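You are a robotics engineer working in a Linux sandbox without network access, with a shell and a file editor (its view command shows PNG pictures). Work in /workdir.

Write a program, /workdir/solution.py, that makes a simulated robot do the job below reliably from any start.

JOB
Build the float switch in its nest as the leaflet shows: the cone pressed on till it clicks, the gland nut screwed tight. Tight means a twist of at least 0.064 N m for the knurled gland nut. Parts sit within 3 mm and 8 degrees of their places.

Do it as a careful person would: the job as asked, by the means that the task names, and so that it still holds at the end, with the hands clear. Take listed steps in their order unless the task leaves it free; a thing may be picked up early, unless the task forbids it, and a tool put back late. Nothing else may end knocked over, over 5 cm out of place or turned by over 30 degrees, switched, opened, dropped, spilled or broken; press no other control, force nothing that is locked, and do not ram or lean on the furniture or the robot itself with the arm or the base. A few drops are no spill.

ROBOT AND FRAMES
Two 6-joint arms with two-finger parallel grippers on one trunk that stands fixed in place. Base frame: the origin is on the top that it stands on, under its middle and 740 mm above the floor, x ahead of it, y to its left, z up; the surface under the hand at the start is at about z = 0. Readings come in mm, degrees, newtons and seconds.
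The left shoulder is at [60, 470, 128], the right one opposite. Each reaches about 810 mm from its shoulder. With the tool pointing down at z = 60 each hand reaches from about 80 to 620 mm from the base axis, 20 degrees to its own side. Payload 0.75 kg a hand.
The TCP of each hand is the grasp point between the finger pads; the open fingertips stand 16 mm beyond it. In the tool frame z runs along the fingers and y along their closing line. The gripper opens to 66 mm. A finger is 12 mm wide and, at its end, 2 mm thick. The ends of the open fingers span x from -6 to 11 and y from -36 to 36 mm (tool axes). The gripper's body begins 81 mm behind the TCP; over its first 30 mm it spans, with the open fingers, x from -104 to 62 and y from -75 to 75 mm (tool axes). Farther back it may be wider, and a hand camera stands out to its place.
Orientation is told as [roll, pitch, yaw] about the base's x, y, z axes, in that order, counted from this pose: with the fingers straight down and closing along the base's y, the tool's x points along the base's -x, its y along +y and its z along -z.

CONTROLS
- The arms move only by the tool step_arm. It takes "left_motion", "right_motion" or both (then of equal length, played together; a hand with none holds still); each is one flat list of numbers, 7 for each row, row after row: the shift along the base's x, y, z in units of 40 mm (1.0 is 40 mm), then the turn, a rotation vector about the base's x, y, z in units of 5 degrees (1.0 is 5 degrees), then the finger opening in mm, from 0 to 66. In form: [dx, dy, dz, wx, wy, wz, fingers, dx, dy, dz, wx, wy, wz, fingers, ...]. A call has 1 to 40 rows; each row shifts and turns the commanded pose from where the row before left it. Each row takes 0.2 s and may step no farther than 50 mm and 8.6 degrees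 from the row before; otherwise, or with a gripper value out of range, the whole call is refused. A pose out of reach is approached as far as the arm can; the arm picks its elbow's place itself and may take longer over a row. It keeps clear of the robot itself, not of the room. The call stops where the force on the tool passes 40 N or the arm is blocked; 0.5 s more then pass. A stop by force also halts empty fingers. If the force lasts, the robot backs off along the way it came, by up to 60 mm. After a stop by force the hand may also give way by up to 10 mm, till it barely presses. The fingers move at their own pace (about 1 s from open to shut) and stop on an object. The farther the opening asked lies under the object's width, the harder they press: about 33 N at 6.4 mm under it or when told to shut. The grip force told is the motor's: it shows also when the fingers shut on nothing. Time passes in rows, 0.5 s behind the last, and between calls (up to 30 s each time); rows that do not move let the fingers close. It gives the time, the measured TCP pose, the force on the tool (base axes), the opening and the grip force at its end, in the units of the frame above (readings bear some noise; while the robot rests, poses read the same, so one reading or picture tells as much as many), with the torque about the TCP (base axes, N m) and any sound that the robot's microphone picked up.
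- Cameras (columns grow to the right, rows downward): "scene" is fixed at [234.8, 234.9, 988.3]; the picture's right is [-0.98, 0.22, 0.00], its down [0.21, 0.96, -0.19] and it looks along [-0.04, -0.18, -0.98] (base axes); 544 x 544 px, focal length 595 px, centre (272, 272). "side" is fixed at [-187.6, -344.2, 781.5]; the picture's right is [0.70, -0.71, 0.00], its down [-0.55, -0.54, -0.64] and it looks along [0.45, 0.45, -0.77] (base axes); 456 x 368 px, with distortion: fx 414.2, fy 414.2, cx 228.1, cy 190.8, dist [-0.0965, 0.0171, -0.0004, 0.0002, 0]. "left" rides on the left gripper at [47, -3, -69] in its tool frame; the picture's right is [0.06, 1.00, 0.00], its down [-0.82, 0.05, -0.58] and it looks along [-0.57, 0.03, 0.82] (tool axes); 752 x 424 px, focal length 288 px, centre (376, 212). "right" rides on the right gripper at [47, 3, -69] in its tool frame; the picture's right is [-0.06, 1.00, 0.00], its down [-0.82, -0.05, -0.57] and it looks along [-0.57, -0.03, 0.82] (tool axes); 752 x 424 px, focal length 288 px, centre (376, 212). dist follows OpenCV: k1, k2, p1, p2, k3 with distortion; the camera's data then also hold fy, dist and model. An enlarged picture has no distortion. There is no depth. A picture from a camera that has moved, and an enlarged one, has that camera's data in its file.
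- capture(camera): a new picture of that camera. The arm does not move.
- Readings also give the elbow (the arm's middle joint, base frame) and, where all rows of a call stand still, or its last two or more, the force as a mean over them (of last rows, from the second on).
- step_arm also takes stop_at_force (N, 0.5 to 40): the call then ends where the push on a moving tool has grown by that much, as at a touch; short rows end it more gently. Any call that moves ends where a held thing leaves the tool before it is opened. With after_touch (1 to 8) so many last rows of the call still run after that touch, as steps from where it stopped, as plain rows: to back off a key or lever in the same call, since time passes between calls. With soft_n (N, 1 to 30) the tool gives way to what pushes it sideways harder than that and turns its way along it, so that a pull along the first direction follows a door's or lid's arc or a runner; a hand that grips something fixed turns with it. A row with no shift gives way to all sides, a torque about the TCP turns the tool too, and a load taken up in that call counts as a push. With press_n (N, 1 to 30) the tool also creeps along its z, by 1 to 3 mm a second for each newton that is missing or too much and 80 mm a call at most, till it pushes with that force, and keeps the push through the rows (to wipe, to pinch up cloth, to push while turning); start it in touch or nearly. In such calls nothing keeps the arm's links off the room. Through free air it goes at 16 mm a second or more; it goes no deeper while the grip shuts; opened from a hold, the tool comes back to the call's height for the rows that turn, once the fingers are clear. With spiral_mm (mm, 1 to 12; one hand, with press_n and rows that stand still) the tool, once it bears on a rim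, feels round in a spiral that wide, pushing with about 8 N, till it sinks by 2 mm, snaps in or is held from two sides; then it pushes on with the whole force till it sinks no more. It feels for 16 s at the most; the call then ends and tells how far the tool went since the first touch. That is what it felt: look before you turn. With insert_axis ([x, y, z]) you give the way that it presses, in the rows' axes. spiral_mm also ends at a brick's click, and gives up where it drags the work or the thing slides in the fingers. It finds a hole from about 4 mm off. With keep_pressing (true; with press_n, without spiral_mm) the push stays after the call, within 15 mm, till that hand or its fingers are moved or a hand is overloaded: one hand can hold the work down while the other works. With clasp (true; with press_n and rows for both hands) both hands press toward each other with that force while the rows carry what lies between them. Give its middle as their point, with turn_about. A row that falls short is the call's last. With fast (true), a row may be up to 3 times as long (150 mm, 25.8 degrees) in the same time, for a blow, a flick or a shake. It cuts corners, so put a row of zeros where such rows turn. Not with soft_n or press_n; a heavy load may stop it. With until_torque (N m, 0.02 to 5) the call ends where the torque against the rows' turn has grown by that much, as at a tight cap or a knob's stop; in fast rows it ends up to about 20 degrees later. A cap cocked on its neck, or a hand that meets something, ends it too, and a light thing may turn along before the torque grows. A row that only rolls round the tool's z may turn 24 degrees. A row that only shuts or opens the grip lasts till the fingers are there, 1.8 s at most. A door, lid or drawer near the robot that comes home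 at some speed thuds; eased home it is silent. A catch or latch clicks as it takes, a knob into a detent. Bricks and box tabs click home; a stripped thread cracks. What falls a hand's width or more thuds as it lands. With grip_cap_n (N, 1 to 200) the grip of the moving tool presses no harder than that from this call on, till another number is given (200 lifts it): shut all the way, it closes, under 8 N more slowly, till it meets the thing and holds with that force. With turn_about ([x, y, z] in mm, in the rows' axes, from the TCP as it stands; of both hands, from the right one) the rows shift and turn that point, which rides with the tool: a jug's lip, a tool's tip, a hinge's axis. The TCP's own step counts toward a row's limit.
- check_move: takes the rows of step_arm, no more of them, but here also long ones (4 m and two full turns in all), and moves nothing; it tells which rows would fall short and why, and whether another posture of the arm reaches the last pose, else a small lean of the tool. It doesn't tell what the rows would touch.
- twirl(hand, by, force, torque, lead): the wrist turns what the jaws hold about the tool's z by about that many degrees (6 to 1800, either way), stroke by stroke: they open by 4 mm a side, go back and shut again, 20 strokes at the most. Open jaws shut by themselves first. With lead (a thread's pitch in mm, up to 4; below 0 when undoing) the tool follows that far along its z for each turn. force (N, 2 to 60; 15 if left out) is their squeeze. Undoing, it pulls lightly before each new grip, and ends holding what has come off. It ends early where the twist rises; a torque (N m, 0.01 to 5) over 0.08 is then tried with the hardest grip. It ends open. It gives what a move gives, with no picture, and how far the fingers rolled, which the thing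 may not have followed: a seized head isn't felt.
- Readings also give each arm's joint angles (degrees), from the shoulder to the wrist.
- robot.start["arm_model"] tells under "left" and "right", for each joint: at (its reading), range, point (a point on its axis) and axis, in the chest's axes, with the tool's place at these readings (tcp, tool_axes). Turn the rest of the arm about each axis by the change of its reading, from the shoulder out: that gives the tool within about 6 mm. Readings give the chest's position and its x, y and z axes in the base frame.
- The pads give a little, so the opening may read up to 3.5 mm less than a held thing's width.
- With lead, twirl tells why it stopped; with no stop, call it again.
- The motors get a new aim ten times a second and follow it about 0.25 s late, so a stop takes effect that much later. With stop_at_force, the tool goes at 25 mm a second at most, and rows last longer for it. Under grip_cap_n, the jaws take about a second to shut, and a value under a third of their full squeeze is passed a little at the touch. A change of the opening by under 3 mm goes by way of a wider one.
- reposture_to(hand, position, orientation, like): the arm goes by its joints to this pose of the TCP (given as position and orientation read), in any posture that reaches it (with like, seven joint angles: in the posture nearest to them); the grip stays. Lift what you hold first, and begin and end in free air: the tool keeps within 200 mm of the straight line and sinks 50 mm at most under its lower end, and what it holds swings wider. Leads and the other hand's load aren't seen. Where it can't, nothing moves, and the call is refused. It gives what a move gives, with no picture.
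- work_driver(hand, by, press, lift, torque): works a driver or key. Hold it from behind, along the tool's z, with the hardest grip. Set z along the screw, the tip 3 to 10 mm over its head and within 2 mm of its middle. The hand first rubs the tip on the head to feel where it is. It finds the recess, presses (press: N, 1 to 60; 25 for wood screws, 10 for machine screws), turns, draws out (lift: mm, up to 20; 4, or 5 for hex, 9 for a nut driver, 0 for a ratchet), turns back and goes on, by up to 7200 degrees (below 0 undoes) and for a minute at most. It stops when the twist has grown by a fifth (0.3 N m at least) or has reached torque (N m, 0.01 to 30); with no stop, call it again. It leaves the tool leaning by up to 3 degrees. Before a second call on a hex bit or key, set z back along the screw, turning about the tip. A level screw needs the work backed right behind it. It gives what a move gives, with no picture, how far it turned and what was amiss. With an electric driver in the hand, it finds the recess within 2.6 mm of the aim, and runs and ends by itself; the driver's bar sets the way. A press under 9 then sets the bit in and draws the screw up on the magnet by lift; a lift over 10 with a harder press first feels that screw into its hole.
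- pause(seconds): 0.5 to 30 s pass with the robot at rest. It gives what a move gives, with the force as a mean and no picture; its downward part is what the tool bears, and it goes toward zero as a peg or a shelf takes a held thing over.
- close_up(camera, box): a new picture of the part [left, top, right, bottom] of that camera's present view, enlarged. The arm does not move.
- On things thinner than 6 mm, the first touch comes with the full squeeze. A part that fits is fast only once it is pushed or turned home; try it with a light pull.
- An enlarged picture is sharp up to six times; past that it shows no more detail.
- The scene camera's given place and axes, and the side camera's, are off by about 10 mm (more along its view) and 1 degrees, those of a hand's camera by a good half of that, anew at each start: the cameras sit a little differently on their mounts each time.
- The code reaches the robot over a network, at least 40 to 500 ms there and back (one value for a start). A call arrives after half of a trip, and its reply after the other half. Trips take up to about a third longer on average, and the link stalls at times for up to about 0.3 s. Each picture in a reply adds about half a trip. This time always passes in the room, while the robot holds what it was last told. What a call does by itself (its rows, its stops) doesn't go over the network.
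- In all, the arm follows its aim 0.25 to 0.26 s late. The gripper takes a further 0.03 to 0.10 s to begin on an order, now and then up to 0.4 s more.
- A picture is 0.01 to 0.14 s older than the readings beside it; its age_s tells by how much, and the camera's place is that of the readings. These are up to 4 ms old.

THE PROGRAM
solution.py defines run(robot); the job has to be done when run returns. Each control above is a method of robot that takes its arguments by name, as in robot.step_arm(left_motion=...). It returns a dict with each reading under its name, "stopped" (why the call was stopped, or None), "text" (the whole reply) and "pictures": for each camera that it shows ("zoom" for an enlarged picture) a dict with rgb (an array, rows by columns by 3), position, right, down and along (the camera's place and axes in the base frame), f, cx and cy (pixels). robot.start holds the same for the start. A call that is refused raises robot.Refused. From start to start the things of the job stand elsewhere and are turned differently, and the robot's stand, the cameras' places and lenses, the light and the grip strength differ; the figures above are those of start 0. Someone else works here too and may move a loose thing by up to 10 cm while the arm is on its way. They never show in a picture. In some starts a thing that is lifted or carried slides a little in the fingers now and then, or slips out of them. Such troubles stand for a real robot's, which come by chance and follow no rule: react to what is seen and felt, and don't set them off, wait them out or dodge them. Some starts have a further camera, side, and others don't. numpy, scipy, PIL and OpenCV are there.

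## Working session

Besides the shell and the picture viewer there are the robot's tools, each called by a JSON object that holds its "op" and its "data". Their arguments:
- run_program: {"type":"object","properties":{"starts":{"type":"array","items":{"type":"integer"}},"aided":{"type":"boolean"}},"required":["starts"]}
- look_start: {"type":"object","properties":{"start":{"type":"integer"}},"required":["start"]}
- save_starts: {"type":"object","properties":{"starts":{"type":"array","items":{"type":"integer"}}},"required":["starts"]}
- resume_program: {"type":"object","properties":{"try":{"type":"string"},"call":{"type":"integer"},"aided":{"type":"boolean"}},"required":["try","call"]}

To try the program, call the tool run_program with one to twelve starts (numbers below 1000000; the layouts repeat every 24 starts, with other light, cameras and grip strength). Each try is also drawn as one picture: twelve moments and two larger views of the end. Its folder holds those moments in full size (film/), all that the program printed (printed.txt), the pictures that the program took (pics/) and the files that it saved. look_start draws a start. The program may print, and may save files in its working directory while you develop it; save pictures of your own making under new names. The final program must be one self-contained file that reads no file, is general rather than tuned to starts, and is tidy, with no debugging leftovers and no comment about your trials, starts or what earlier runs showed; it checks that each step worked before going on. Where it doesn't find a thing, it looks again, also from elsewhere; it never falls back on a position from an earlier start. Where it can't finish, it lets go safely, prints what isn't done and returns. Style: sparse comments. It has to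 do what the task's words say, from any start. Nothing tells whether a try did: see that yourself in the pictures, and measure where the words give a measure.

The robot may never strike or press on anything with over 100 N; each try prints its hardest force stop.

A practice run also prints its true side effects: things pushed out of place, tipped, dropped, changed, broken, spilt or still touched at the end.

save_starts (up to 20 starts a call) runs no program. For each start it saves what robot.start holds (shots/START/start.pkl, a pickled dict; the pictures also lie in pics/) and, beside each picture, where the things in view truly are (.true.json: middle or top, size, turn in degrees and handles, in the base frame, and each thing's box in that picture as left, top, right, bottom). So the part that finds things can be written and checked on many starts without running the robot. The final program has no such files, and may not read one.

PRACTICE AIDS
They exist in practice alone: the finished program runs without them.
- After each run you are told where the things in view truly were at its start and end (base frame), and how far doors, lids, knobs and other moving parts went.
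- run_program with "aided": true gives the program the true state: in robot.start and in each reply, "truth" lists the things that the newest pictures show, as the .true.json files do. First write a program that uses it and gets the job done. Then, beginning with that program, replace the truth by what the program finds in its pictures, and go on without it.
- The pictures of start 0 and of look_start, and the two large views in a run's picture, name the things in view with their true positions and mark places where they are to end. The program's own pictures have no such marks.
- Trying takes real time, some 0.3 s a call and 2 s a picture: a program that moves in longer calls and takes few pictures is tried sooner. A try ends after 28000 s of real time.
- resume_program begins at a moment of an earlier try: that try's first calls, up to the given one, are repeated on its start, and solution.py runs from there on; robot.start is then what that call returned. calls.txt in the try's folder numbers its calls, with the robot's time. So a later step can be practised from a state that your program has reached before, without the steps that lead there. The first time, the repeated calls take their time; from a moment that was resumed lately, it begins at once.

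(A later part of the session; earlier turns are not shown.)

```bash
cd /workdir; cat dev/c_fit.py dev/d_room.py
```

```text
# ---------------------------------------------------------------- pictures

def ramp(x, low, high):
    return np.clip((x - low) / (high - low), 0, 1)


class View:
    """A picture with its camera. Colours are scaled so that the bench mat looks the same in any light."""
    MAT = np.array([62.0, 118.0, 86.0])

    def __init__(self, picture, camera=None, gain=None):
        self.camera = camera or self.told_camera(picture)
        self.f = float(picture["f"])
        self.centre = np.array([picture["cx"], picture["cy"]], float) - 0.5
        raw = np.asarray(picture["rgb"], np.float32)
        self.size = np.array(raw.shape[1::-1])
        self.gain = self.mat_gain(raw) if gain is None else gain
        self.image = cv2.GaussianBlur(raw, (0, 0), 0.7) * self.gain.astype(np.float32)

    @staticmethod
    def told_camera(picture):
        u, _, v = np.linalg.svd(np.column_stack([picture[k] for k in ("right", "down", "along")]))
        return Pose(picture["position"], u @ v)

    @classmethod
    def mat_gain(cls, raw):
        small = cv2.blur(raw, (5, 5))[::4, ::4].reshape(-1, 3)
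        green = small[(small[:, 1] > 1.3 * small[:, 0]) & (small[:, 1] > 1.08 * small[:, 2]) & (small[:, 1] > 25)]
        return cls.MAT / np.median(green, 0) if len(green) > 200 else np.ones(3)

    def project(self, points):
        local = self.camera.inv()(points)
        return self.centre + self.f * local[..., :2] / np.maximum(local[..., 2:], 1e-3)

    def rays(self, uv):
        xy = (np.asarray(uv, float) - self.centre) / self.f
        return unit(np.concatenate([xy, np.ones_like(xy[..., :1])], -1)) @ self.camera.R.T

    def on_level(self, uv, z):
        rays = self.rays(uv)
        return self.camera.p + rays * (z - self.camera.p[2]) / rays[..., 2:]

    def within(self, uv, margin=0):
        return ((uv >= margin) & (uv <= self.size - 1 - margin)).all(-1)

    def scale(self, point):
        """Pixels per mm at a point."""
        return self.f / max(self.camera.inv()(point)[2], 1.0)

    def sample(self, uv, image=None):
        uv = uv.astype(np.float32)
        return cv2.remap(self.image if image is None else image, uv[..., 0], uv[..., 1], cv2.INTER_LINEAR,
                         borderMode=cv2.BORDER_REPLICATE)


def likeness(colour, rgb):
    """How well (0 to 1) colours fit a colour's name."""
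    r, g, b = rgb[..., 0] + 4, rgb[..., 1] + 4, rgb[..., 2] + 4
    if colour == "orange":
        return ramp(r / g, 1.1, 1.35) * ramp(r / b, 1.5, 2.2)
    if colour == "blue":
        return ramp(b / r, 1.5, 2.0) * ramp(b / g, 1.2, 1.5)
    if colour == "tan":
        return ramp(r / b, 1.3, 1.55) * ramp(r / g, 1.35, 1.22) * ramp(r / g, 0.95, 1.05)
    if colour == "dark":
        return ramp(g - r, 42, 15) * ramp(g, 105, 75) * ramp(b / r, 2.0, 1.6) * ramp(r / b, 1.9, 1.45)
    mat = ramp(g / r, 1.25, 1.55) * ramp(g / b, 1.05, 1.2)
    if colour == "mat":
        return mat
    plain = (1 - mat) * ramp(r / b, 1.9, 1.45) * ramp(b / r, 2.0, 1.55)
    if colour == "black":
        return ramp(g, 85, 55) * np.maximum(plain, ramp(g, 45, 30) * ramp(r / b, 1.9, 1.45) * ramp(b / r, 2.0, 1.55))
    if colour == "white":
        return plain * ramp(g, 90, 150)
    return plain


class Fit:
    def __init__(self, pose, support=0.0, count=0, information=None):
        self.pose, self.support, self.count, self.information = pose, support, count, information


def visible_edges(view, solids, pose, hiders, spacing):
    """Edge points in view: place, pixel, pixel normal, colour, and whether the thing lies on either side."""
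    eye = pose.inv()(view.camera.p)
    step = spacing / view.scale(pose.p)
    parts = [solid.edges(eye, step) for solid in solids]
    colours = np.concatenate([[solid.colour] * len(part) for solid, part in zip(solids, parts)])
    edges = np.vstack(parts)
    points = pose(edges[:, :3])
    uv = view.project(points)
    along = view.project(points + 0.1 * edges[:, 3:6] @ pose.R.T) - uv
    lifted = points + 0.15 * edges[:, 6:] @ pose.R.T - view.camera.p
    far = np.linalg.norm(lifted, axis=1)
    keep = view.within(uv, 3) & (np.linalg.norm(along, axis=1) > 0.02 * view.scale(pose.p))
    keep[keep] = depth_of([(solids, pose), *hiders], view.camera.p, unit(lifted[keep])) > far[keep] - 0.1
    points, uv, colours, far = points[keep], uv[keep], colours[keep], far[keep]
    normal = unit(along[keep][:, ::-1] * [1, -1])
    own, free = [], np.ones(len(uv), bool)
    for side in (-2.0, 2.0):
        rays = view.rays(uv + side * normal)
        own.append(np.isfinite(depth_of([(solids, pose)], view.camera.p, rays)))
        free &= depth_of(hiders, view.camera.p, rays) > far - 1
    return points[free], uv[free], normal[free], colours[free], np.column_stack(own)[free]


def edge_candidates(view, uv, normal, colours, own, reach, best=4):
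    """For each edge point the offsets and weights of the likeliest picture edges along its normal."""
    offsets = np.arange(-reach - 3, reach + 4, dtype=float)
    tangent = normal[:, ::-1] * [1, -1]
    line = uv[:, None] + offsets[:, None] * normal[:, None]
    profile = sum(view.sample(line + k * tangent[:, None]) for k in (-2.4, -0.8, 0.8, 2.4)) / 4
    slope = np.linalg.norm(profile[:, 2:] - profile[:, :-2], axis=2)
    left, mid, right = slope[:, 1:-3], slope[:, 2:-2], slope[:, 3:-1]
    weight = mid ** 2 / (mid ** 2 + 12.0 ** 2) * ((mid >= left) & (mid > right)) * view.within(line[:, 3:-3], 1)
    sides = profile[:, :-6], profile[:, 6:]
    for colour in set(colours):
        rows = colours == colour
        like = [likeness(colour, side[rows]) for side in sides]
        mat = [likeness("mat", side[rows]) for side in sides]
        factor = 0.1 + 0.9 * np.maximum(*like)
        for k in (0, 1):
            factor = factor * np.where(own[rows, k, None], 1 - 0.8 * mat[k], 1 - 0.5 * like[k])
        weight[rows] *= factor
    place = offsets[3:-3] + np.clip((left - right) / (2 * np.minimum(left + right - 2 * mid, -1e-6)), -0.5, 0.5)
    order = np.argsort(-weight, axis=1)[:, :best]
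    return np.take_along_axis(place, order, 1), np.take_along_axis(weight, order, 1)


def pixel_jacobian(view, points, normal, origin):
    local = view.camera.inv()(points)
    push = np.column_stack([normal, -(normal * local[:, :2]).sum(1) / local[:, 2]]) * view.f / local[:, 2:]
    push = push @ view.camera.R.T
    return np.hstack([push, np.cross(points - origin, push)])


def fit(view, solids, guess, spread, hiders=(), tries=40):
    """Fits a shape to the edges in a picture. spread is the guess's doubt: 3 shifts (mm), 3 turns (rad)."""
    spread = np.array(spread, float)
    prior = np.diag(1 / spread ** 2)
    pose, result = guess, Fit(guess)
    random = np.random.default_rng(0)
    for stage in range(4):
        points, uv, normal, colours, own = visible_edges(view, solids, pose, hiders, 5.0)
        if len(uv) < 12:
            return Fit(guess)
        J = pixel_jacobian(view, points, normal, pose.p)
        doubt = np.percentile(np.linalg.norm(J * spread, axis=1), 80)
        reach = int(np.clip(2.2 * doubt, 5, 70)) if stage == 0 else (8, 4, 4)[stage - 1]
        place, weight = edge_candidates(view, uv, normal, colours, own, reach, 6 if stage == 0 else 3)
        back = pose.to(guess)
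        steps = np.zeros((tries if stage == 0 else 1, 6))
        steps[1:] = random.normal(size=(len(steps) - 1, 6)) * spread
        outer = (J[:, :, None] * J[:, None]).reshape(-1, 36)
        for width in np.geomspace(max(reach / 5, 1.2), 1.5 if stage == 0 else 0.8, 10 if stage == 0 else 5):
            miss = place - (steps @ J.T)[:, :, None]
            w = weight * np.exp(-0.5 * (miss / width) ** 2)
            w /= w.sum(2, keepdims=True) + 0.1
            information = (w.sum(2) @ outer).reshape(-1, 6, 6) / (3 * width) ** 2
            pull = (w * place).sum(2) @ J / (3 * width) ** 2 + prior @ back
            steps = np.linalg.solve(information + prior, pull[..., None])[..., 0]
        miss = place - (steps @ J.T)[:, :, None]
        match = (weight * np.exp(-0.5 * (miss / 1.3) ** 2)).max(2)
        k = np.argmax(match.sum(1) - (((steps - back) / spread) ** 2).sum(1))
        pose = pose.moved(steps[k])
        result = Fit(pose, float(match[k].mean()), len(uv), information[k])
    return result


def refit(view, solids, guess, narrow, wide, hiders):
    """Fits a shape close to the guess, unless it clearly fits better farther off."""
    near, far = (fit(view, solids, guess, spread, hiders, 80) for spread in (narrow, wide))
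    if far.support < 0.4:
        far = max(far, fit(view, solids, guess, 2 * np.array(wide), hiders, 200), key=lambda f: f.support)
    return far if far.support > near.support + 0.1 else near


def locate(view, solids, guess, reach, hiders=()):
    """Slides a shape's coloured silhouette up to reach mm across the picture; gives the best pose and its score."""
    edges = np.vstack([solid.edges(guess.inv()(view.camera.p), 4.0)[:, :3] for solid in solids])
    outline = view.project(guess(edges))
    low, high = outline.min(0), outline.max(0)
    cell = max((high - low).max() / 60, 0.7)
    scale = view.scale(guess.p) / cell
    band, shift = max(2, int(4 * scale)), int(math.ceil(reach * scale))
    pad = band + shift + 1
    u, v = (low[k] + cell * np.arange(-pad, (high - low)[k] / cell + pad) for k in (0, 1))
    grid = np.stack(np.meshgrid(u, v), -1)
    rgb = view.sample(grid, cv2.blur(view.image, (int(cell) | 1,) * 2))
    seen = view.within(grid)
    if hiders:
        seen &= (depth_of(hiders, view.camera.p, view.rays(grid).reshape(-1, 3)) > norm(guess.p - view.camera.p)
                 ).reshape(seen.shape)
    inner = grid[shift:len(v) - shift, shift:len(u) - shift]
    rays = view.rays(inner).reshape(-1, 3)
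    depths = np.array([depth_of([([solid], guess)], view.camera.p, rays).reshape(inner.shape[:2]) for solid in solids])
    body = np.isfinite(depths.min(0))
    rim = ndimage.binary_dilation(body, iterations=band) & ~body

    def total(image, mask):
        return cv2.matchTemplate((image * seen).astype(np.float32), mask.astype(np.float32), cv2.TM_CCORR)

    def area(mask):
        return np.maximum(total(1, mask), 0.4 * mask.sum() + 1e-6)

    like = [likeness(solid.colour, rgb) for solid in solids]
    inside = sum(total(image, body & (depths.argmin(0) == k)) for k, image in enumerate(like)) / area(body)
    score = inside - 0.7 * total(like[0], rim) / area(rim)
    row, column = np.unravel_index(np.argmax(score), score.shape)
    middle = guess(edges.mean(0))
    ray = view.rays(view.project(middle) + cell * np.array([column - shift, row - shift]))
    axis = guess.R[:, 2] if abs(guess.R[:, 2] @ ray) > 0.4 else UP
    spot = view.camera.p + ray * ((middle - view.camera.p) @ axis) / (ray @ axis)
    return guess.shifted(spot - middle), float(score[row, column])


def find_leaflet(view):
    """Searches, coarse to fine, for the face with paper inside its edges and mat outside."""
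    evidence = (likeness("white", view.image) - likeness("mat", view.image)).astype(np.float32)
    across, up = np.linspace(-190, 190, 12), np.linspace(20, 280, 6)
    best = np.zeros(3)
    for reach, step, span, notch, band in ((700, 28, 180, 8, 26), (32, 8, 8, 2, 12), (8, 2, 2, 0.5, 6)):
        inside = [leaflet_face(across, [band]), leaflet_face([band - 210, 210 - band], up),
                  leaflet_face(across[1::3], up[1:4])]
        outside = [leaflet_face(across, [-2 * band]), leaflet_face([-210 - band, 210 + band], up)]
        points = np.vstack(inside + outside)
        signs = np.where(np.arange(len(points)) < sum(map(len, inside)), 1.0, -1.0)
        shifts = np.arange(-reach, reach + 1, step)
        spots = np.stack(np.meshgrid(shifts, shifts, [0]), -1).reshape(-1, 3) + [*best[:2], 0]
        options = []
        for yaw in best[2] + np.arange(-span, span + notch, notch) * DEG:
            uv = view.project(spots[:, None] + upright((0, 0, 0), yaw)(points))
            scores = (view.sample(uv, evidence) * view.within(uv)) @ signs / len(signs)
            options.append((scores.max(), *spots[scores.argmax(), :2], yaw))
        score, *best = max(options)
    return upright((*best[:2], 0), best[2]), score


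def blobs(view, colour, level, inner, outer, blind):
    """Spots on the bench, best first, where a disc or ring of a colour lies with mat around it."""
    cell = 2.5 if outer < 40 else 5.0
    grid = np.stack(np.meshgrid(np.arange(-450, 750, cell), np.arange(-750, 750, cell), [level]), -1)[:, :, 0]
    uv = view.project(grid)
    blur = max(0.4 * cell * view.scale(view.on_level(view.centre, 0)), 0.3)
    rgb = view.sample(uv, cv2.GaussianBlur(view.image, (0, 0), blur))
    seen = (view.within(uv) & (view.sample(uv, blind) == 0)).astype(np.float32)
    like, mat = likeness(colour, rgb), likeness("mat", rgb)
    size = math.ceil((1.3 * outer + 14) / cell)
    r = cell * np.hypot(*np.mgrid[-size:size + 1, -size:size + 1])

    def mean(image, mask):
        mask = mask.astype(np.float32) / mask.sum()
        return cv2.filter2D(image * seen, -1, mask) / np.maximum(cv2.filter2D(seen, -1, mask), 0.6)

    score = mean(like, (r >= inner) & (r <= outer)) * (0.2 + 0.8 * mean(mat, (r > 1.3 * outer + 5) & (r <= size * cell)))
    if inner:
        score *= mean(mat, r < inner - 6)
    peaks = (score == ndimage.maximum_filter(score, int(outer / cell) * 2 + 3)) & (score > 0.12)
    order = np.argsort(-score[peaks])
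    return list(zip(grid[peaks][order] * [1, 1, 0], score[peaks][order]))


# ---------------------------------------------------------------- the arms' geometry and the room around them

class Linkage:
    """An arm's geometry. Its joints: bearing, rise, elbow, and the wrist's roll, pitch and roll.

    A stance is a tool pose with a level closing line: bearing and radius from the shoulder, height, roll and lean.
    """
    AXES = np.array([(0, 0, 1), (0, -1, 0), (0, 1, 0), (1, 0, 0), (0, 1, 0), (1, 0, 0)], float)
    FLANGE = np.array([(0, 0, 1), (0, 1, 0), (-1, 0, 0)], float)
    LINKS = np.array([(130, 26, 0, 32), (170, 34, 0, 32), (210, 42, 0, 32), (250, 48, 0, 34), (290, 45, 0, 42),
                      (306, 0, 0, 44), (306, 0, 50, 42), (306, 0, 100, 30), (306, 0, 140, 30), (306, 0, 180, 32),
                      (306, 0, 220, 36), (306, 0, 260, 38)], float)

    def __init__(self, model, chest):
        points = np.array(model["point"]) + chest
        self.shoulder = points[1]
        self.upper, self.fore = norm(points[3] - points[1]), norm(points[5] - points[3])
        self.hand = norm(model["tcp"] + chest - points[5])

    def chain(self, q):
        """The tool's pose, and each joint's axis and place."""
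        R, p, axes, places = np.eye(3), self.shoulder, [], []
        for angle, axis, length in zip(q, self.AXES, (0, self.upper, self.fore, 0, 0, self.hand)):
            axes.append(R @ axis)
            places.append(p)
            R = R @ turn(axis * angle)
            p = p + R[:, 0] * length
        return Pose(p, R @ self.FLANGE), np.array(axes), np.array(places)

    def bends(self, radius, height):
        """Rise and elbow angle that put the wrist at this radius and height from the shoulder."""
        u, f, d = self.upper, self.fore, np.hypot(radius, height)
        rise = np.arctan2(height, radius) + np.arccos(np.clip((u * u + d * d - f * f) / (2 * u * d), -1, 1))
        return rise, np.arccos(np.clip((d * d - u * u - f * f) / (2 * u * f), -1, 1))

    def joints(self, pose):
        x, y, z = pose.p - self.hand * pose.R[:, 2] - self.shoulder
        bearing = math.atan2(y, x)
        rise, elbow = self.bends(math.hypot(x, y), z)
        M = turn((0, rise - elbow, 0)) @ turn(-UP * bearing) @ pose.R @ self.FLANGE.T
        return np.array([bearing, rise, elbow, math.atan2(M[1, 0], -M[2, 0]), math.acos(np.clip(M[0, 0], -1, 1)),
                         math.atan2(M[0, 1], M[0, 2])])

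    def stance(self, pose):
        x, y, _ = pose.p - self.shoulder
        bearing, yaw = math.atan2(y, x), math.atan2(-pose.R[0, 1], pose.R[1, 1])
        return np.array([bearing, math.hypot(x, y), pose.p[2], wrap(yaw - bearing), math.asin(pose.R[2, 0])])

    def tools(self, stances):
        bearing, radius, z, roll, lean = stances.T
        c, s, cl, sl = np.cos(bearing + roll), np.sin(bearing + roll), np.cos(lean), np.sin(lean)
        p = np.column_stack([radius * np.cos(bearing), radius * np.sin(bearing), z]) + [*self.shoulder[:2], 0]
        return p, np.array([[-c * cl, -s, -c * sl], [-s * cl, c, -s * sl], [sl, 0 * c, -cl]]).transpose(2, 0, 1)

    def pose(self, stance):
        return Pose(*(v[0] for v in self.tools(stance[None])))

    def balls(self, stances, hand):
        """Spheres (x, y, z, radius) that cover the arm in each stance, and how far (roughly mm) it is within reach."""
        p, R = self.tools(stances)
        wrist = p - self.hand * R[:, :, 2] - self.shoulder
        radius, outward = np.hypot(*wrist[:, :2].T), unit(wrist * [1, 1, 0])
        rise, elbow = self.bends(radius, wrist[:, 2])
        along, back, fore = (np.cos(a)[:, None] * outward + np.outer(np.sin(a), UP)
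                             for a in (rise, rise + math.pi / 2, rise - elbow))
        links = self.LINKS[:, :3] @ np.stack([along, back, fore], 1) + self.shoulder
        centres = np.concatenate([links, p[:, None] + hand[:, :3] @ R.transpose(0, 2, 1)], 1)
        radii = np.tile(np.r_[self.LINKS[:, 3], hand[:, 3]], (len(p), 1))
        pitch = np.arccos(np.clip((fore * R[:, :, 2]).sum(1), -1, 1))
        leeway = [2 * (self.upper + self.fore - 5 - np.linalg.norm(wrist, axis=1)), radius - 100,
                  300 * (122 * DEG - pitch), 300 * (pitch - 20 * DEG), 300 * (168 * DEG - abs(stances[:, 3])),
                  300 * (165 * DEG - abs(stances[:, 0]))]
        return np.dstack([centres, radii]).astype(np.float32), np.min(leeway, 0)


def hand_balls(gap):
    body = [(0, 0, -100, 24), (47, 0, -72, 18), (40, 0, -100, 20), (-45, 0, -105, 24), (-85, 0, -108, 26),
            (-115, 0, -115, 30), (0, 0, -140, 42), (0, 0, -195, 48)]
    for side in (-1, 1):
        body += [(0, 30 * side, -100, 24), (0, 60 * side, -100, 22)]
        body += [(x, side * (gap / 2 + y), z, r) for x, y, z, r in
                 ((2.5, 1, 12, 4.5), (2, 3, 3, 7), (1, 7, -10, 11), (-1, 12, -28, 16), (-5, 14, -55, 22))]
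    return np.array(body, float)


def leaflet_face(across, up):
    """Points on the leaflet's printed face, counted from the middle of its bottom edge."""
    across, up = (v.ravel() for v in np.meshgrid(across, up))
    return np.column_stack([across, 0.5 * up - 96.5, np.maximum(0.866 * up, 0)])


LEAFLET = Block("white", np.vstack([leaflet_face([-210, 210], [0, 306]), [(-210, 100, 0), (210, 100, 0)],
                                    [(-210, 62, 265), (210, 62, 265)]]))
POLE = np.array([-4.0, 0, 110]), unit(np.array([-0.335, 0, 1])), 17.0


def post_distance(balls, posts):
    """From each sphere to the nearest of some upright cylinders (x, y, radius, height)."""
    if not len(posts):
        return np.full(balls.shape[:-1], np.inf)
    x, y, radius, height = np.array(posts, np.float32).T
    aside = np.hypot(balls[..., :1] - x, balls[..., 1:2] - y) - radius
    above = balls[..., 2:3] - height
    distance = np.hypot(np.maximum(aside, 0), np.maximum(above, 0)) + np.minimum(np.maximum(aside, above), 0)
    return distance.min(-1) - balls[..., 3]


class Room:
    """What one arm must keep clear of: fixed posts, loose things as posts, the leaflet, the pole and the other arm."""

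    def __init__(self, linkage, hand, fixed, loose, leaflet, other):
        self.linkage, self.hand = linkage, hand
        self.fixed, self.loose, self.leaflet, self.other = fixed, loose, leaflet, other

    def clearance(self, stances):
        """The least distance to anything in each stance. Distances to the small loose things count double."""
        balls, leeway = self.linkage.balls(np.atleast_2d(stances), self.hand)
        centres, radii = balls[..., :3], balls[..., 3]
        foot, axis, radius = POLE
        local = self.leaflet.inv()(centres)
        hand = balls[:, -len(self.hand):]
        distances = [post_distance(hand, self.fixed), 2 * post_distance(hand, self.loose),
                     np.linalg.norm(np.cross(centres - foot, axis), axis=-1) - radius - radii,
                     (local @ LEAFLET.planes[:, :3].T + LEAFLET.planes[:, 3]).max(-1) - radii]
        if len(self.other):
            squares = ((centres ** 2).sum(-1)[..., None] + (self.other[:, :3] ** 2).sum(-1)
                       - 2 * centres @ self.other[:, :3].T)
            distances.append((np.sqrt(np.abs(squares)) - self.other[:, 3]).min(-1) - radii)
        return np.minimum(np.hstack(distances).min(1), 2 * leeway)

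    def route(self, start, goal, comfort):
        """Corner stances from start to goal that keep their distance, and the least clearance on the way."""
        scale = np.array([400, 1, 1, 100, 400.0])
        share = ((np.arange(10) + 0.5) / 10)[:, None]
        random = np.random.default_rng(0)

        def judge(vias):
            corners = np.concatenate([np.tile(start, (len(vias), 1, 1)), vias, np.tile(goal, (len(vias), 1, 1))], 1)
            legs = np.diff(corners, axis=1)
            stances = corners[:, :-1, None] + share * legs[:, :, None]
            clear = self.clearance(stances.reshape(-1, 5)).reshape(stances.shape[:3])
            lack = np.maximum(1 - clear / comfort, 0)
            cost = (1 + 10 * lack ** 2).mean(2) * np.linalg.norm(legs * scale, axis=2)
            return cost.sum(1) + 100 * np.maximum(ends - clear.min((1, 2)), 0), clear.min((1, 2))

        ends = min(0.6 * comfort, *self.clearance([start, goal]))
        best = start + np.array([[1 / 3], [2 / 3]]) * (goal - start)
        cost, clear = judge(best[None])
        if clear[0] >= comfort:
            return [start, goal], clear[0]
        high = np.array([start, goal])
        high[:, 2] = max(start[2], goal[2])
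        for attempt in range(3):
            for spread in (140, 140, 90, 60, 40, 25, 15):
                vias = random.normal(size=(60, 2, 5)) * (random.random((60, 2, 5)) < 0.5) * spread / scale
                vias[:30] += best
                vias[30:] += high if spread > 100 else best
                vias[0], vias[30] = best, high
                vias[..., 2] = np.maximum(vias[..., 2], min(start[2], goal[2]))
                cost, clear = judge(vias)
                best = vias[np.argmin(cost)]
            if clear[np.argmin(cost)] > min(ends - 3, 10):
                break
        return [start, *best, goal], clear[np.argmin(cost)]
```

```bash
cd /workdir; cat dev/f_calibrate.py dev/g_bench.py
```

```text
# ---------------------------------------------------------------- self-calibration

class Calibration:
    """Fits the cameras' places, the joints' zero offsets and the things' places to all sightings so far."""
    FLOOR = {"scene": (0.7, 0.7, 3, 0.01, 0.01, 0.005), "hand": (0.6, 0.6, 0.8, 0.005, 0.005, 0.005),
             "fingers": (0.2, 0.2, 0.4, 0.004, 0.004, 0.004)}

    def __init__(self, arms, pictures):
        self.arms = {arm.side: arm for arm in arms}
        self.told = {"scene": View.told_camera(pictures["scene"])}
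        self.values, self.spreads, self.slots, self.sightings = np.zeros(0), np.zeros(0), {}, []
        self.add("scene", np.zeros(6), [10, 10, 15] + [1.0 * DEG] * 3)
        for arm in arms:
            self.told[arm.side] = arm.told.inv() @ View.told_camera(pictures[arm.side])
            self.add(arm.side, np.zeros(6), [5] * 3 + [0.6 * DEG] * 3)
            self.add((arm.side, "joints"), np.zeros(6), [2.0 * DEG] * 6)

    def add(self, key, values, spreads):
        self.slots[key] = slice(len(self.values), len(self.values) + len(values))
        self.values, self.spreads = np.r_[self.values, values], np.r_[self.spreads, spreads]
        self.covariance = np.diag(self.spreads ** 2)

    def mount(self, eye):
        return self.told[eye].moved(self.values[self.slots[eye]])

    def camera(self, eye):
        return self.mount(eye) if eye == "scene" else self.arms[eye].pose @ self.mount(eye)

    def place(self, key):
        if key not in self.slots:
            return Pose()
        x, y, yaw = self.values[self.slots[key]]
        return upright((x, y, 0), yaw)

    def linearise(self, eye, q, key, relative):
        """A sighting's misfit, and how that changes with the values."""
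        J = np.zeros((6, len(self.values)))
        tool = Pose()
        if q is not None:
            tool, axes, places = self.arms[eye].linkage.chain(q + self.values[self.slots[eye, "joints"]])
        camera = tool @ self.mount(eye)
        seen = camera @ relative
        J[:, self.slots[eye]] = np.block([[tool.R, np.cross(tool.R.T, seen.p - camera.p).T], [np.zeros((3, 3)), tool.R]])
        if q is not None:
            J[:, self.slots[eye, "joints"]] = np.hstack([np.cross(axes, seen.p - places), axes]).T
        place = self.place(key)
        if key in self.slots:
            J[[0, 1, 5], self.slots[key]] = -np.eye(3)
        if key not in ("nest", "fingers"):
            place, J[5] = upright(place.p, seen.yaw), 0
        return place.to(seen), J

    def doubt(self, eye, key):
        """How far from its place (3 shifts, 3 turns) a thing may show in a camera."""
        q = None if eye == "scene" else self.arms[eye].q
        _, J = self.linearise(eye, q, key, self.camera(eye).inv() @ self.place(key))
        return np.sqrt(np.diag(J @ self.covariance @ J.T) + np.square(self.FLOOR["hand"]))

    def note(self, eye, key, camera, found):
        """Adds a sighting. That of the fingers is made in the tool's frame."""
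        kind = "scene" if eye == "scene" else "fingers" if key == "fingers" else "hand"
        if key not in self.slots and key not in ("fingers", "mast"):
            self.add(key, [*found.pose.p[:2], found.pose.yaw], [np.inf] * 3)
        noise = np.linalg.inv(found.information + np.diag([1e-4] * 3 + [1.0] * 3)) + np.diag(np.square(self.FLOOR[kind]))
        q = self.arms[eye].q if kind == "hand" else None
        self.sightings.append((eye, q, key, camera.inv() @ found.pose, np.linalg.inv(noise)))
        for step in range(5):
            H, pull = np.diag(self.spreads ** -2.0 + 1e-9), -self.values / self.spreads ** 2
            for k, (*sighting, weight) in enumerate(self.sightings):
                misfit, J = self.linearise(*sighting)
                if step or k + 1 < len(self.sightings):
                    weight = weight / (1 + misfit @ weight @ misfit / 20)
                H += J.T @ weight @ J
                pull -= J.T @ weight @ misfit
            self.covariance = np.linalg.inv(H)
            self.values = self.values + self.covariance @ pull
        for side, arm in self.arms.items():
            arm.offsets = self.values[self.slots[side, "joints"]]


# ---------------------------------------------------------------- the bench: looking at it and moving over it

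def cube(middle, half):
    return middle + half * np.array([(x, y, z) for x in (-1, 1) for y in (-1, 1) for z in (-1, 1)], float)


class Bench:
    PARKINGS = (0, 35, -35, 60)

    def __init__(self, robot):
        self.robot = robot
        self.arms = {side: Arm(robot, side) for side in ("left", "right")}
        self.pictures = robot.start["pictures"]
        self.calibration = Calibration(self.arms.values(), self.pictures)
        self.gains, self.loose, self.built = {}, {}, {}
        self.fixed = [(0, 0, 50, 45), (0, 0, 45, 60), (0, 0, 35, 100)]
        for arm in self.arms.values():
            x, y, _ = arm.linkage.shoulder
            self.fixed += [(x, y, 108, 25), (x, y, 80, 170), (x - 120, y, 85, 85)]
        self.overview = self.pictures["scene"]
        self.leaflet = None

    # -- what stands where

    def place(self, name):
        if name in self.built:
            return self.calibration.place("nest") @ self.built[name]
        return self.calibration.place(self.loose.get(name, name))

    def missing(self, name):
        return name not in {*self.loose, *self.built, *(arm.held for arm in self.arms.values())}

    def posts(self, without=()):
        posts = []
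        for name in {*self.loose, *self.built} - {*without}:
            x, y, z = self.place(name).p
            sizes = {"nest": [(74, 10), (37, 20)], "rest": [(31, 14)]}.get(name) or [PARTS[name][1:3]]
            posts += [(x, y, radius, z + height) for radius, height in sizes]
        return posts

    def hand_balls(self, arm, gap=None, load=None):
        balls = hand_balls(arm.opening if gap is None else gap)
        name, hold = load or (arm.held, arm.hold)
        if name:
            part = PARTS[name]
            size = min(part.radius, part.height / 2 + 2, 15)
            ring = [(part.radius - size) * np.array([math.cos(a), math.sin(a)]) for a in np.arange(8) * math.pi / 4]
            centres = hold([(*xy, z) for xy in ring for z in (size - 2, part.height / 2)])
            balls = np.vstack([balls, np.column_stack([centres, np.full(len(centres), size)])])
        return balls

    def arm_balls(self, arm):
        return arm.linkage.balls(arm.stance[None], self.hand_balls(arm))[0][0]

    def other(self, arm):
        return self.arms["left" if arm.side == "right" else "right"]

    def room(self, arm, gap=None, load=None, without=(), alone=False):
        other = np.zeros((0, 4)) if alone else self.arm_balls(self.other(arm))
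        return Room(arm.linkage, self.hand_balls(arm, gap, load), self.fixed, self.posts(without), self.leaflet, other)

    # -- moving

    def travel(self, arm, goal, without=(), comfort=50):
        room = self.room(arm, without=without)
        start, end = arm.stance, arm.linkage.stance(goal)
        corners, clear = room.route(start, end, comfort)
        if clear < min(4, room.clearance([start, end]).min() - 3):
            raise Failed(f"there is no clear way for the {arm.side} arm")
        if not arm.glide(arm.path(corners, goal)):
            raise Failed(f"the {arm.side} arm was stopped on its way")

    def park(self, arm, inward=0):
        """Folds an arm up beside the bench, out of the cameras' and the other arm's way."""
        bearing = -math.copysign(DEG, arm.linkage.shoulder[1]) * inward
        stances = np.array([(bearing + b * DEG, radius, z, roll * DEG, 0) for b in (0, -15, 15, -30, 30)
                            for radius, z in ((250, 280), (250, 340)) for roll in (0, -90, 90)])
        merit = np.minimum(self.room(arm, alone=True).clearance(stances), 70) - 0.5 * np.arange(len(stances))
        goal = arm.linkage.pose(stances[np.argmax(merit)])
        if norm(goal.p - arm.pose.p) > 30:
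            self.travel(arm, goal, comfort=70)

    # -- looking

    def view_of(self, eye, picture):
        view = View(picture, self.calibration.camera(eye), self.gains.get(eye))
        self.gains[eye] = view.gain
        return view

    def view(self, eye, around=None):
        """A new picture; enlarged round some points, if they are given."""
        if around is not None:
            whole = self.view_of(eye, self.pictures[eye])
            uv = np.clip(whole.project(around), 0, whole.size)
            share = max(*np.ptp(uv, axis=0) / whole.size, 0.2 if eye == "scene" else 0.36)
        if around is None or share > 0.85:
            reply = self.robot.capture(camera=eye)
            picture = self.pictures[eye] = reply["pictures"][eye]
            self.gains.pop(eye, None)
        else:
            half = whole.size * share / 2
            middle = np.clip((uv.min(0) + uv.max(0)) / 2, half, whole.size - half)
            reply = self.robot.close_up(camera=eye, box=[int(v) for v in (*middle - half, *middle + half)])
            picture = reply["pictures"]["zoom"]
        if eye in self.arms:
            self.arms[eye].read_pose(View.told_camera(picture) @ self.calibration.told[eye].inv())
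        return self.view_of(eye, picture)

    def hiders(self, eye, name, near):
        """The known things that may stand between a camera and the named thing."""
        things = [(SHAPES[n], self.place(n)) for n in {*self.loose, *self.built, "mast"} - {name, "rest"}
                  if norm(self.place(n).p - near) < 130]
        if eye in self.arms:
            arm = self.arms[eye]
            things.append((fingers(arm.gap), arm.pose))
            if arm.held and arm.held != name:
                things.append((SHAPES[arm.held], arm.pose @ arm.hold))
        return things

    def blind(self, eye, view):
        """Marks where a picture shows the robot or the leaflet."""
        mask = np.zeros(view.image.shape[:2], np.uint8)
        foot, axis, radius = POLE
        balls = [(*foot + axis * t, radius) for t in range(-60, 600, 12)]
        balls += [(x, y, z, 0.9 * r) for x, y, r, h in self.fixed for z in (h / 4, h * 0.6)]
        balls += [ball for arm in self.arms.values() if arm.side != eye for ball in self.arm_balls(arm) + [0, 0, 0, 12]]
        for *centre, radius in balls:
            if view.camera.inv()(centre)[2] > radius:
                cv2.circle(mask, [int(v) for v in view.project(centre)], int(radius * view.scale(centre)), 1, -1)
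        corners = [self.leaflet(leaflet_face(np.linspace(-214, 214, 12), np.linspace(-8, 310, 12)))]
        corners.append(self.leaflet(LEAFLET.corners))
        outlines = [np.vstack(corners)]
        if eye in self.arms:
            outlines += [self.arms[eye].pose(solid.corners) for solid in fingers(self.arms[eye].gap)]
        for points in outlines:
            points = points[view.camera.inv()(points)[:, 2] > 5]
            if len(points) > 2:
                cv2.fillConvexPoly(mask, cv2.convexHull(view.project(points).astype(np.int32)), 1)
        return mask

    def identify(self, eye, view, name, guess, doubt):
        """Fits a thing near a guess; gives nothing unless it shows clearly."""
        hiders = self.hiders(eye, name, guess.p)
        pose, score = locate(view, SHAPES[name], guess, min(2.5 * doubt[:2].max() + 6, 70), hiders)
        if score < 0.25:
            return None
        spread = np.r_[2 + doubt[2] / 2, 2 + doubt[2] / 2, doubt[2:] + [0.3, 0.003, 0.003, 0]]
        yaws = [0]
        if name in ("nest", "carrier", "rest"):
            spread[5] = max(spread[5], 0.03) if doubt[5] < 0.2 else 0.15
            yaws = [0] if doubt[5] < 0.2 else np.arange(0, math.pi, math.pi / 8)
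        found = max((fit(view, SHAPES[name], pose.moved(np.r_[np.zeros(5), yaw]), spread, hiders, 80) for yaw in yaws),
                    key=lambda f: f.support)
        return found if found.support * score > 0.15 and found.count >= 20 else None

    def enter(self, eye, name, camera, found, anew):
        if anew:
            self.loose[name] = name if name == "nest" else (name, len(self.calibration.sightings))
        self.calibration.note(eye, self.loose[name], camera, found)

    def sight(self, eye, name, margin):
        """Looks at a loose thing where it is thought to be, learns from that, and gives its pose as seen."""
        if name in self.built:
            nest = self.sight(eye, "nest", 3)
            return nest and upright(nest.p, nest.yaw) @ self.built[name]
        guess, doubt = self.place(name), self.calibration.doubt(eye, self.loose[name])
        size = (75, 75, 12) if name == "nest" else (PARTS[name].radius,) * 2 + (PARTS[name].height / 2,)
        view = self.view(eye, cube(guess.p + UP * size[2], np.array(size) + margin + 2 * doubt[:3]))
        found = self.identify(eye, view, name, guess, doubt + [margin / 3, margin / 3, 0, 0, 0, 0])
        if found:
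            moved = name != "nest" and norm((found.pose.p - guess.p)[:2] / doubt[:2]) > 5
            self.enter(eye, name, view.camera, found, moved)
            return self.calibration.camera(eye) @ view.camera.inv() @ found.pose

    def sight_fingers(self, arm, picture=None):
        if picture is None:
            view = self.view(arm.side, arm.pose(cube(np.array([2, 0, 0]), np.array([12, arm.gap / 2 + 8, 18]))))
        else:
            view = self.view_of(arm.side, picture)
        view.camera = self.calibration.mount(arm.side)
        slot = self.calibration.slots[arm.side]
        spread = np.sqrt(np.diag(self.calibration.covariance)[slot]) + np.array([0.5] * 3 + [0.002] * 3)
        found = fit(view, fingers(arm.gap), Pose(), spread, tries=200)
        if found.support > 0.45:
            self.calibration.note(arm.side, "fingers", view.camera, found)
        return found.support > 0.45

    def sight_mast(self):
        doubt = self.calibration.doubt("scene", "mast")
        view = self.view("scene", cube(UP * 20, 70 + 1.5 * doubt[0]))
        top = [([Lathe("black", [(0, 46), (44, 46), (36, 100), (0, 100)])], Pose())]
        guesses = [Pose((x, y, 0)) for x in np.arange(-2, 3) * doubt[0] for y in np.arange(-2, 3) * doubt[1]]
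        found = max((fit(view, SHAPES["mast"], guess, [8, 8, 3, 0.01, 0.01, 0.01], [(s, guess) for s, _ in top])
                     for guess in guesses), key=lambda f: f.support)
        if found.support > 0.35:
            self.calibration.note("scene", "mast", view.camera, found)

    def sight_leaflet(self):
        self.leaflet, score = find_leaflet(self.view_of("scene", self.overview))
        if score < 0.3:
            self.leaflet = Pose((0, 0, -1000))

    def sight_nest_floor(self, eye):
        """The ball shows bright on the nest's dark floor, if it lies there."""
        nest = self.place("nest")
        view = self.view(eye, cube(nest.p + UP * 15, 40))
        grid = np.stack(np.meshgrid(*[np.arange(-48, 49) / 2] * 2, [21.5]), -1)[:, :, 0]
        light = view.sample(view.project(nest(grid)))[..., 1]
        radius = np.hypot(grid[..., 0], grid[..., 1])
        bright = ramp(light / np.median(light[radius < 24]), 1.3, 1.8) * (radius < 24)
        disc = (radius[33:-33, 33:-33] < 7.5).astype(float)
        score = cv2.filter2D(bright.astype(float), -1, disc / disc.sum()) * (radius < 16)
        if score.max() > 0.3:
            self.built["ball"] = Pose(grid[score > 0.93 * score.max()].mean(0) * [1, 1, 0] + UP * 8)

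    def search(self, eye):
        """Looks for the missing things in one wide picture, and makes sure of each in an enlarged one."""
        view = self.view(eye)
        if eye == "scene":
            self.overview = self.pictures[eye]
        blind = self.blind(eye, view)
        for name in BLOBS:
            if name == "ball" and self.missing(name) and "nest" in self.loose and not self.built:
                self.sight_nest_floor(eye)
            if not self.missing(name):
                continue
            taken = np.array(self.posts()).reshape(-1, 4) * [1, 1, 0.7, 1]
            view.camera = self.calibration.camera(eye)
            looks = 0
            for spot, _ in blobs(view, *BLOBS[name], blind):
                if (np.hypot(*(taken[:, :2] - spot[:2]).T) < taken[:, 2]).any():
                    continue
                close = self.view(eye, cube(spot + UP * BLOBS[name][1], 1.2 * BLOBS[name][3] + 20))
                doubt = np.array([3, 3, 3, 0.01, 0.01, 1.0]) * ([1] * 6 if eye == "scene" else [2.5, 2.5, 2, 3, 3, 1])
                rivals = ("cup", "cone") if name in ("cup", "cone") else (name,)
                fits = [(self.identify(eye, close, n, Pose(spot), doubt), n) for n in rivals]
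                found, seen = max(fits, key=lambda f: f[0].support if f[0] else 0)
                if found and self.missing(seen):
                    self.enter(eye, seen, close.camera, found, True)
                taken, looks = np.vstack([taken, [*spot[:2], 12, 0]]), looks + 1
                if not self.missing(name) or looks == 4:
                    break

    def lookouts(self):
        """Names cameras to search with: the one above, with the arms out of its way, then the hands' over the bench."""
        for inward in self.PARKINGS:
            for arm in sorted(self.arms.values(), key=lambda a: -self.room(a).clearance(a.stance)[0]):
                self.park(arm, inward)
            yield "scene"
        for arm in self.arms.values():
            self.park(self.other(arm))
            for bearing, radius in ((25, 330), (55, 250), (55, 420), (85, 400), (85, 250), (115, 380)):
                bearing = -math.copysign(bearing * DEG, arm.linkage.shoulder[1])
                stances = np.array([(bearing, radius, z, roll * DEG, 0) for z in (230, 300) for roll in (0, -60, 60)])
                clear = self.room(arm).clearance(stances)
                if clear.max() > 40:
                    self.travel(arm, arm.linkage.pose(stances[np.argmax(clear > 40)]), comfort=70)
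                    yield arm.side

    def survey(self, names):
        for eye in self.lookouts():
            self.search(eye)
            if not any(map(self.missing, names)):
                return

    def free_spots(self):
        """Places where the mat lies bare, those near the nest first."""
        view = self.view_of("scene", self.overview)
        spots = np.stack(np.meshgrid(np.arange(0, 450, 35), np.arange(-385, 400, 35), [0.0]), -1).reshape(-1, 3)
        uv = view.project(spots[:, None] + 45 * np.array([(x, y, 0) for x in (-1, 0, 1) for y in (-1, 0, 1)]))
        bare = ((likeness("mat", view.sample(uv)) > 0.5) & view.within(uv)).all(1)
        spots = spots[bare & (post_distance(np.column_stack([spots, spots[:, 2]]), self.posts() + self.fixed) > 60)]
        return sorted(spots, key=lambda spot: norm(spot - self.place("nest").p))
```

```bash
cd /workdir; cat dev/z_debug.py dev/build.py dev/lg.sh dev/ed.py dev/vs.py dev/lib.py
```

```text
import pickle, time, os, traceback, builtins
np.set_printoptions(precision=2, suppress=True, linewidth=200)
_out = open('log.txt', 'w', buffering=1)
def _p(*a): builtins.print(*a, file=_out)
_fit, _locate, _n, _calls, _clock = fit, locate, [0], [0], [0]
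def _name(solids): return next((k for k, v in SHAPES.items() if v is solids), 'fingers')
_last = {}
def _flush():
    if _last:
        view = _last['view']; im = np.clip(view.image[:, :, ::-1], 0, 255).astype(np.uint8).copy(); y = 14
        keep = view.camera
        for k, (solids, r, hiders, sc, cam) in _last['fits'].items():
            view.camera = cam
            for u in visible_edges(view, solids, r.pose, hiders, 6.0)[1]:
                x0, y0 = int(round(u[0])), int(round(u[1])); im[y0:y0 + 1, x0:x0 + 1] = (0, 255, 255) if r.support > .3 else (255, 0, 255)
            t = f"{k} sup {r.support:.2f} n {r.count} loc {sc:.2f}"
            cv2.putText(im, t, (4, y), 0, .55, (255, 255, 255), 1); y += 17
            _p(f"   [{_last['n']}] {t} at {r.pose.p} tilt {r.pose.R[:2, 2] / DEG} yaw {r.pose.yaw / DEG:.0f}")
        view.camera = keep
        cv2.putText(im, str(_last['n']), (im.shape[1] - 50, 20), 0, .7, (0, 255, 255), 2)
        cv2.imwrite(f"v{_last['n']:03d}.jpg", im, [1, 88]); _last.clear()
def _enter(view):
    if _last.get('view') is not view:
        _flush(); _n[0] += 1; _last.update(view=view, fits={}, n=_n[0], sc={})
def locate(view, solids, guess, reach, hiders=()):
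    _enter(view); p, s = _locate(view, solids, guess, reach, hiders); k = _name(solids); _last['sc'][k] = s
    _last['fits'].setdefault(k, (solids, Fit(p), hiders, s, view.camera)); return p, s
def fit(view, solids, guess, spread, hiders=(), tries=40):
    _enter(view); r = _fit(view, solids, guess, spread, hiders, tries); k = _name(solids)
    if k not in _last['fits'] or r.support >= _last['fits'][k][1].support: _last['fits'][k] = (solids, r, hiders, _last['sc'].get(k, 0), view.camera)
    return r
def log(*a): _flush(); _p(*a)
def print(*a): log('!!', *a); builtins.print(*a)
class _Robot:
    Refused = None
    def __init__(s, robot): s.r = robot; s.start = robot.start; s.Refused = robot.Refused
    def __getstate__(s): return {}
    def __getattr__(s, k):
        if k.startswith('__') or k == 'r': raise AttributeError(k)
        def call(**o):
            r = getattr(s.r, k)(**o); _calls[0] += 1; _clock[0] = r.get('clock', _clock[0]); s.last = r
            extra = [l for l in r['text'].split('\n') if l and not l.startswith(('left_', 'right_', 'chest', 'clock', 'left joints allow', 'right joints allow'))]
            if k == 'step_arm' and (r['stopped'] or extra): log('   >>', _calls[0], extra)
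            return r
        return call
def _fmt(v):
    if isinstance(v, Arm): return v.side
    if isinstance(v, Pose): return f'{v.p}'
    if isinstance(v, (tuple, list)): return '(' + ', '.join(map(_fmt, v)) + ')'
    if isinstance(v, (float, np.floating)): return f'{v:.2f}'
    return str(v) if isinstance(v, (str, int, bool, np.bool_, type(None), np.ndarray)) else '.'
def _trace(cls, name, after=None, before=None):
    if not hasattr(cls, name): return
    f = getattr(cls, name)
    def g(self, *a, **k):
        if before: before(self, *a)
        c0 = _calls[0]
        try: r = f(self, *a, **k)
        except Failed as e: log(f'{name}{_fmt(a)} FAILED {e} #{_calls[0]} t{_clock[0]:.0f}'); raise
        log(f'{name}{_fmt(a)} -> {_fmt(r)}', after(self, r, *a) if after else '', f'#{_calls[0]}(+{_calls[0] - c0}) t{_clock[0]:.0f}'); return r
    g.__name__ = name; setattr(cls, name, g)
_U = np.array([1, 1, 1, DEG, DEG, DEG])
import sys, types
_mod = sys.modules['sol'] = types.ModuleType('sol')
for _k, _v in list(globals().items()):
    if isinstance(_v, type) and _v.__module__ == __name__: _v.__module__ = 'sol'; setattr(_mod, _k, _v)
def _save(job, *a):
    log('==', _fmt(a), f'#{_calls[0]} t{_clock[0]:.0f}')
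    try: pickle.dump((job, _calls[0], _n[0]), open(f'state_{_calls[0]}.pkl', 'wb'))
    except Exception as e: log('no state', e)
def _hold(j, r, arm, *a): return f'gap {arm.gap} F {arm.force} foot {(arm.pose @ arm.hold).p} tilt {(arm.pose @ arm.hold).R[:2, 2] / DEG}' if arm.hold else ''
for _m in ('choose', 'practise', 'set_down', 'inspect', 'turn_nut', 'back_off', 'landmark'): _trace(Job, _m)
_trace(Job, 'pick', lambda j, r, *a: f'gap {j.arm.gap} offsets {j.arm.offsets / DEG}')
for _m in ('line_up', 'insert'): _trace(Job, _m, _hold)
_trace(Job, 'add', before=_save); _trace(Job, 'fit_in', before=_save); _trace(Job, 'tighten', before=_save)
_trace(Arm, 'set_fingers', lambda arm, r, *a: f'gap {arm.gap} F {arm.force} z {arm.pose.p[2]:.1f}')
_trace(Bench, 'survey', lambda b, r, *a: {k: b.place(k).p.round().tolist() for k in {**b.loose, **b.built}})
_trace(Bench, 'travel', lambda b, r, arm, goal, *a: f'miss {arm.pose.to(goal) / _U} stance {arm.stance / [DEG, 1, 1, DEG, DEG]}')
_trace(Arm, 'settle', lambda arm, r, goal, tol, at=(0, 0, 0), *a: f'miss {goal(at) - arm.pose(at)} {arm.pose.to(goal)[3:] / DEG}')
_trace(Arm, 'bear', lambda arm, r, *a: f'z {arm.pose.p[2]:.1f} F {arm.force} Mz {arm.twist} q6 {arm.q[5] / DEG:.0f} lag {arm.lag / DEG}')
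_steps, _steer = [], Arm.steer
def steer(self, goals, **o):
    before = self.q, self.slack.copy(), self.lag
    r = _steer(self, goals, **o); _steps.append((self.side, len(goals), *before, goals[-1], self.q, self.slack.copy(), self.lag, self.twist)); return r
Arm.steer = steer
_send = Arm.send
def send(self, rows, **o):
    r = _send(self, rows, **o)
    if len(rows) == 1 and self.strain.any(): _p(f'     twist {self.twist} lag6 {self.lag[5] / DEG:.2f}')
    return r
Arm.send = send
_run = run
RESUME = None
def run(robot):
    try:
        if RESUME:
            job, _calls[0], _n[0] = pickle.load(open(RESUME, 'rb')); r = _Robot(robot); job.bench.robot = r
            for arm in job.bench.arms.values(): arm.robot = r
            if job.arm.held: name = job.arm.held; job.fit_in(job.arm); job.done.append(name); job.steps.pop(0)
            job.run()
        else: _run(_Robot(robot))
    except Exception: log(traceback.format_exc()); builtins.print(traceback.format_exc()[-600:])
    finally: _flush(); pickle.dump(_steps, open('steps.pkl', 'wb'))
import glob,sys
extra=[a for a in sys.argv[1:] if a.endswith('.py')]
parts=sorted(glob.glob('/workdir/dev/[a-h]_*.py'))+['/workdir/dev/'+a for a in extra]
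text='\n\n\n'.join(open(p).read().strip('\n') for p in parts)+'\n'
rest=[a for a in sys.argv[1:] if not a.endswith('.py')]
if rest: text=text.replace('RESUME = None', f"RESUME = '/workdir/runs/{rest[0]}/state_{rest[1]}.pkl'")
open('/workdir/solution.py','w').write(text)
#!/bin/bash
# lg.sh RUN : condensed log
cut -c1-200 /workdir/runs/$1/log.txt | grep -v "^settle\|^landmark\|^   \[\|^travel\|^set_fingers\|^bear\|twist\|^add\|^turn_nut\|^line_up\|^fit_in(.*None\|^pick.*True\|^inspect.*True\|^== (left\|^== (right"
def sub(p,a,b):
    p='/workdir/dev/'+p; s=open(p).read(); assert s.count(a)==1,(p,a,s.count(a)); open(p,'w').write(s.replace(a,b))
def cut(p,a,b,new):
    p='/workdir/dev/'+p; s=open(p).read(); i=s.index(a); j=s.index(b,i) if b else len(s); open(p,'w').write(s[:i]+new+s[j:])
import sys,glob,cv2
sys.path.insert(0,'/workdir/dev')
from u import *
d=glob.glob(f'/workdir/runs/{sys.argv[1]}')[-1] if '*' in sys.argv[1] else '/workdir/runs/'+sys.argv[1]
sel=[]
for a in sys.argv[2].split(','):
    sel+=list(range(int(a.split('-')[0]),int(a.split('-')[-1])+1))
ims=[cv2.imread(f'{d}/v{k:03d}.jpg') for k in sel if os.path.exists(f'{d}/v{k:03d}.jpg')]
sheet(ims,int(sys.argv[3]) if len(sys.argv)>3 else 4,int(sys.argv[4]) if len(sys.argv)>4 else 376,'/workdir/pics/a.png')
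import glob,sys
sys.path.insert(0,'/workdir/dev')
from u import *
for f in sorted(glob.glob('/workdir/dev/[a-h]_*.py')): exec(compile(open(f).read(),f,'exec'))
np.set_printoptions(precision=2,suppress=True,linewidth=200)
def draw(view,things,hiders=(),im=None,col=(0,255,255),k=1,sp=5.0):
    if im is None: im=cv2.resize(np.clip(view.image[:,:,::-1],0,255).astype(np.uint8),None,fx=k,fy=k,interpolation=cv2.INTER_CUBIC)
    for i,(s,p) in enumerate(things):
        e=visible_edges(view,s,p,list(hiders)+[t for j,t in enumerate(things) if j!=i],sp)
        for u in e[1]:
            x,y=ip((u+.5)*k-.5); im[max(y,0):y+1+(k>1),max(x,0):x+1+(k>1)]=col
    return im
import types
_mod=sys.modules['sol']=types.ModuleType('sol')
for _k,_v in list(globals().items()):
    if isinstance(_v,type): setattr(_mod,_k,_v)
class _Robot: pass
_mod._Robot=_Robot
def state(run,n): return pickle.load(open(f'/workdir/runs/{run}/state_{n}.pkl','rb'))[0]
def view_at(bench,eye,path):
    pic=load(path)
    if eye in bench.arms: bench.arms[eye].read_pose(View.told_camera(pic)@bench.calibration.told[eye].inv())
    return View(pic,bench.calibration.camera(eye),bench.gains.get(eye))
```

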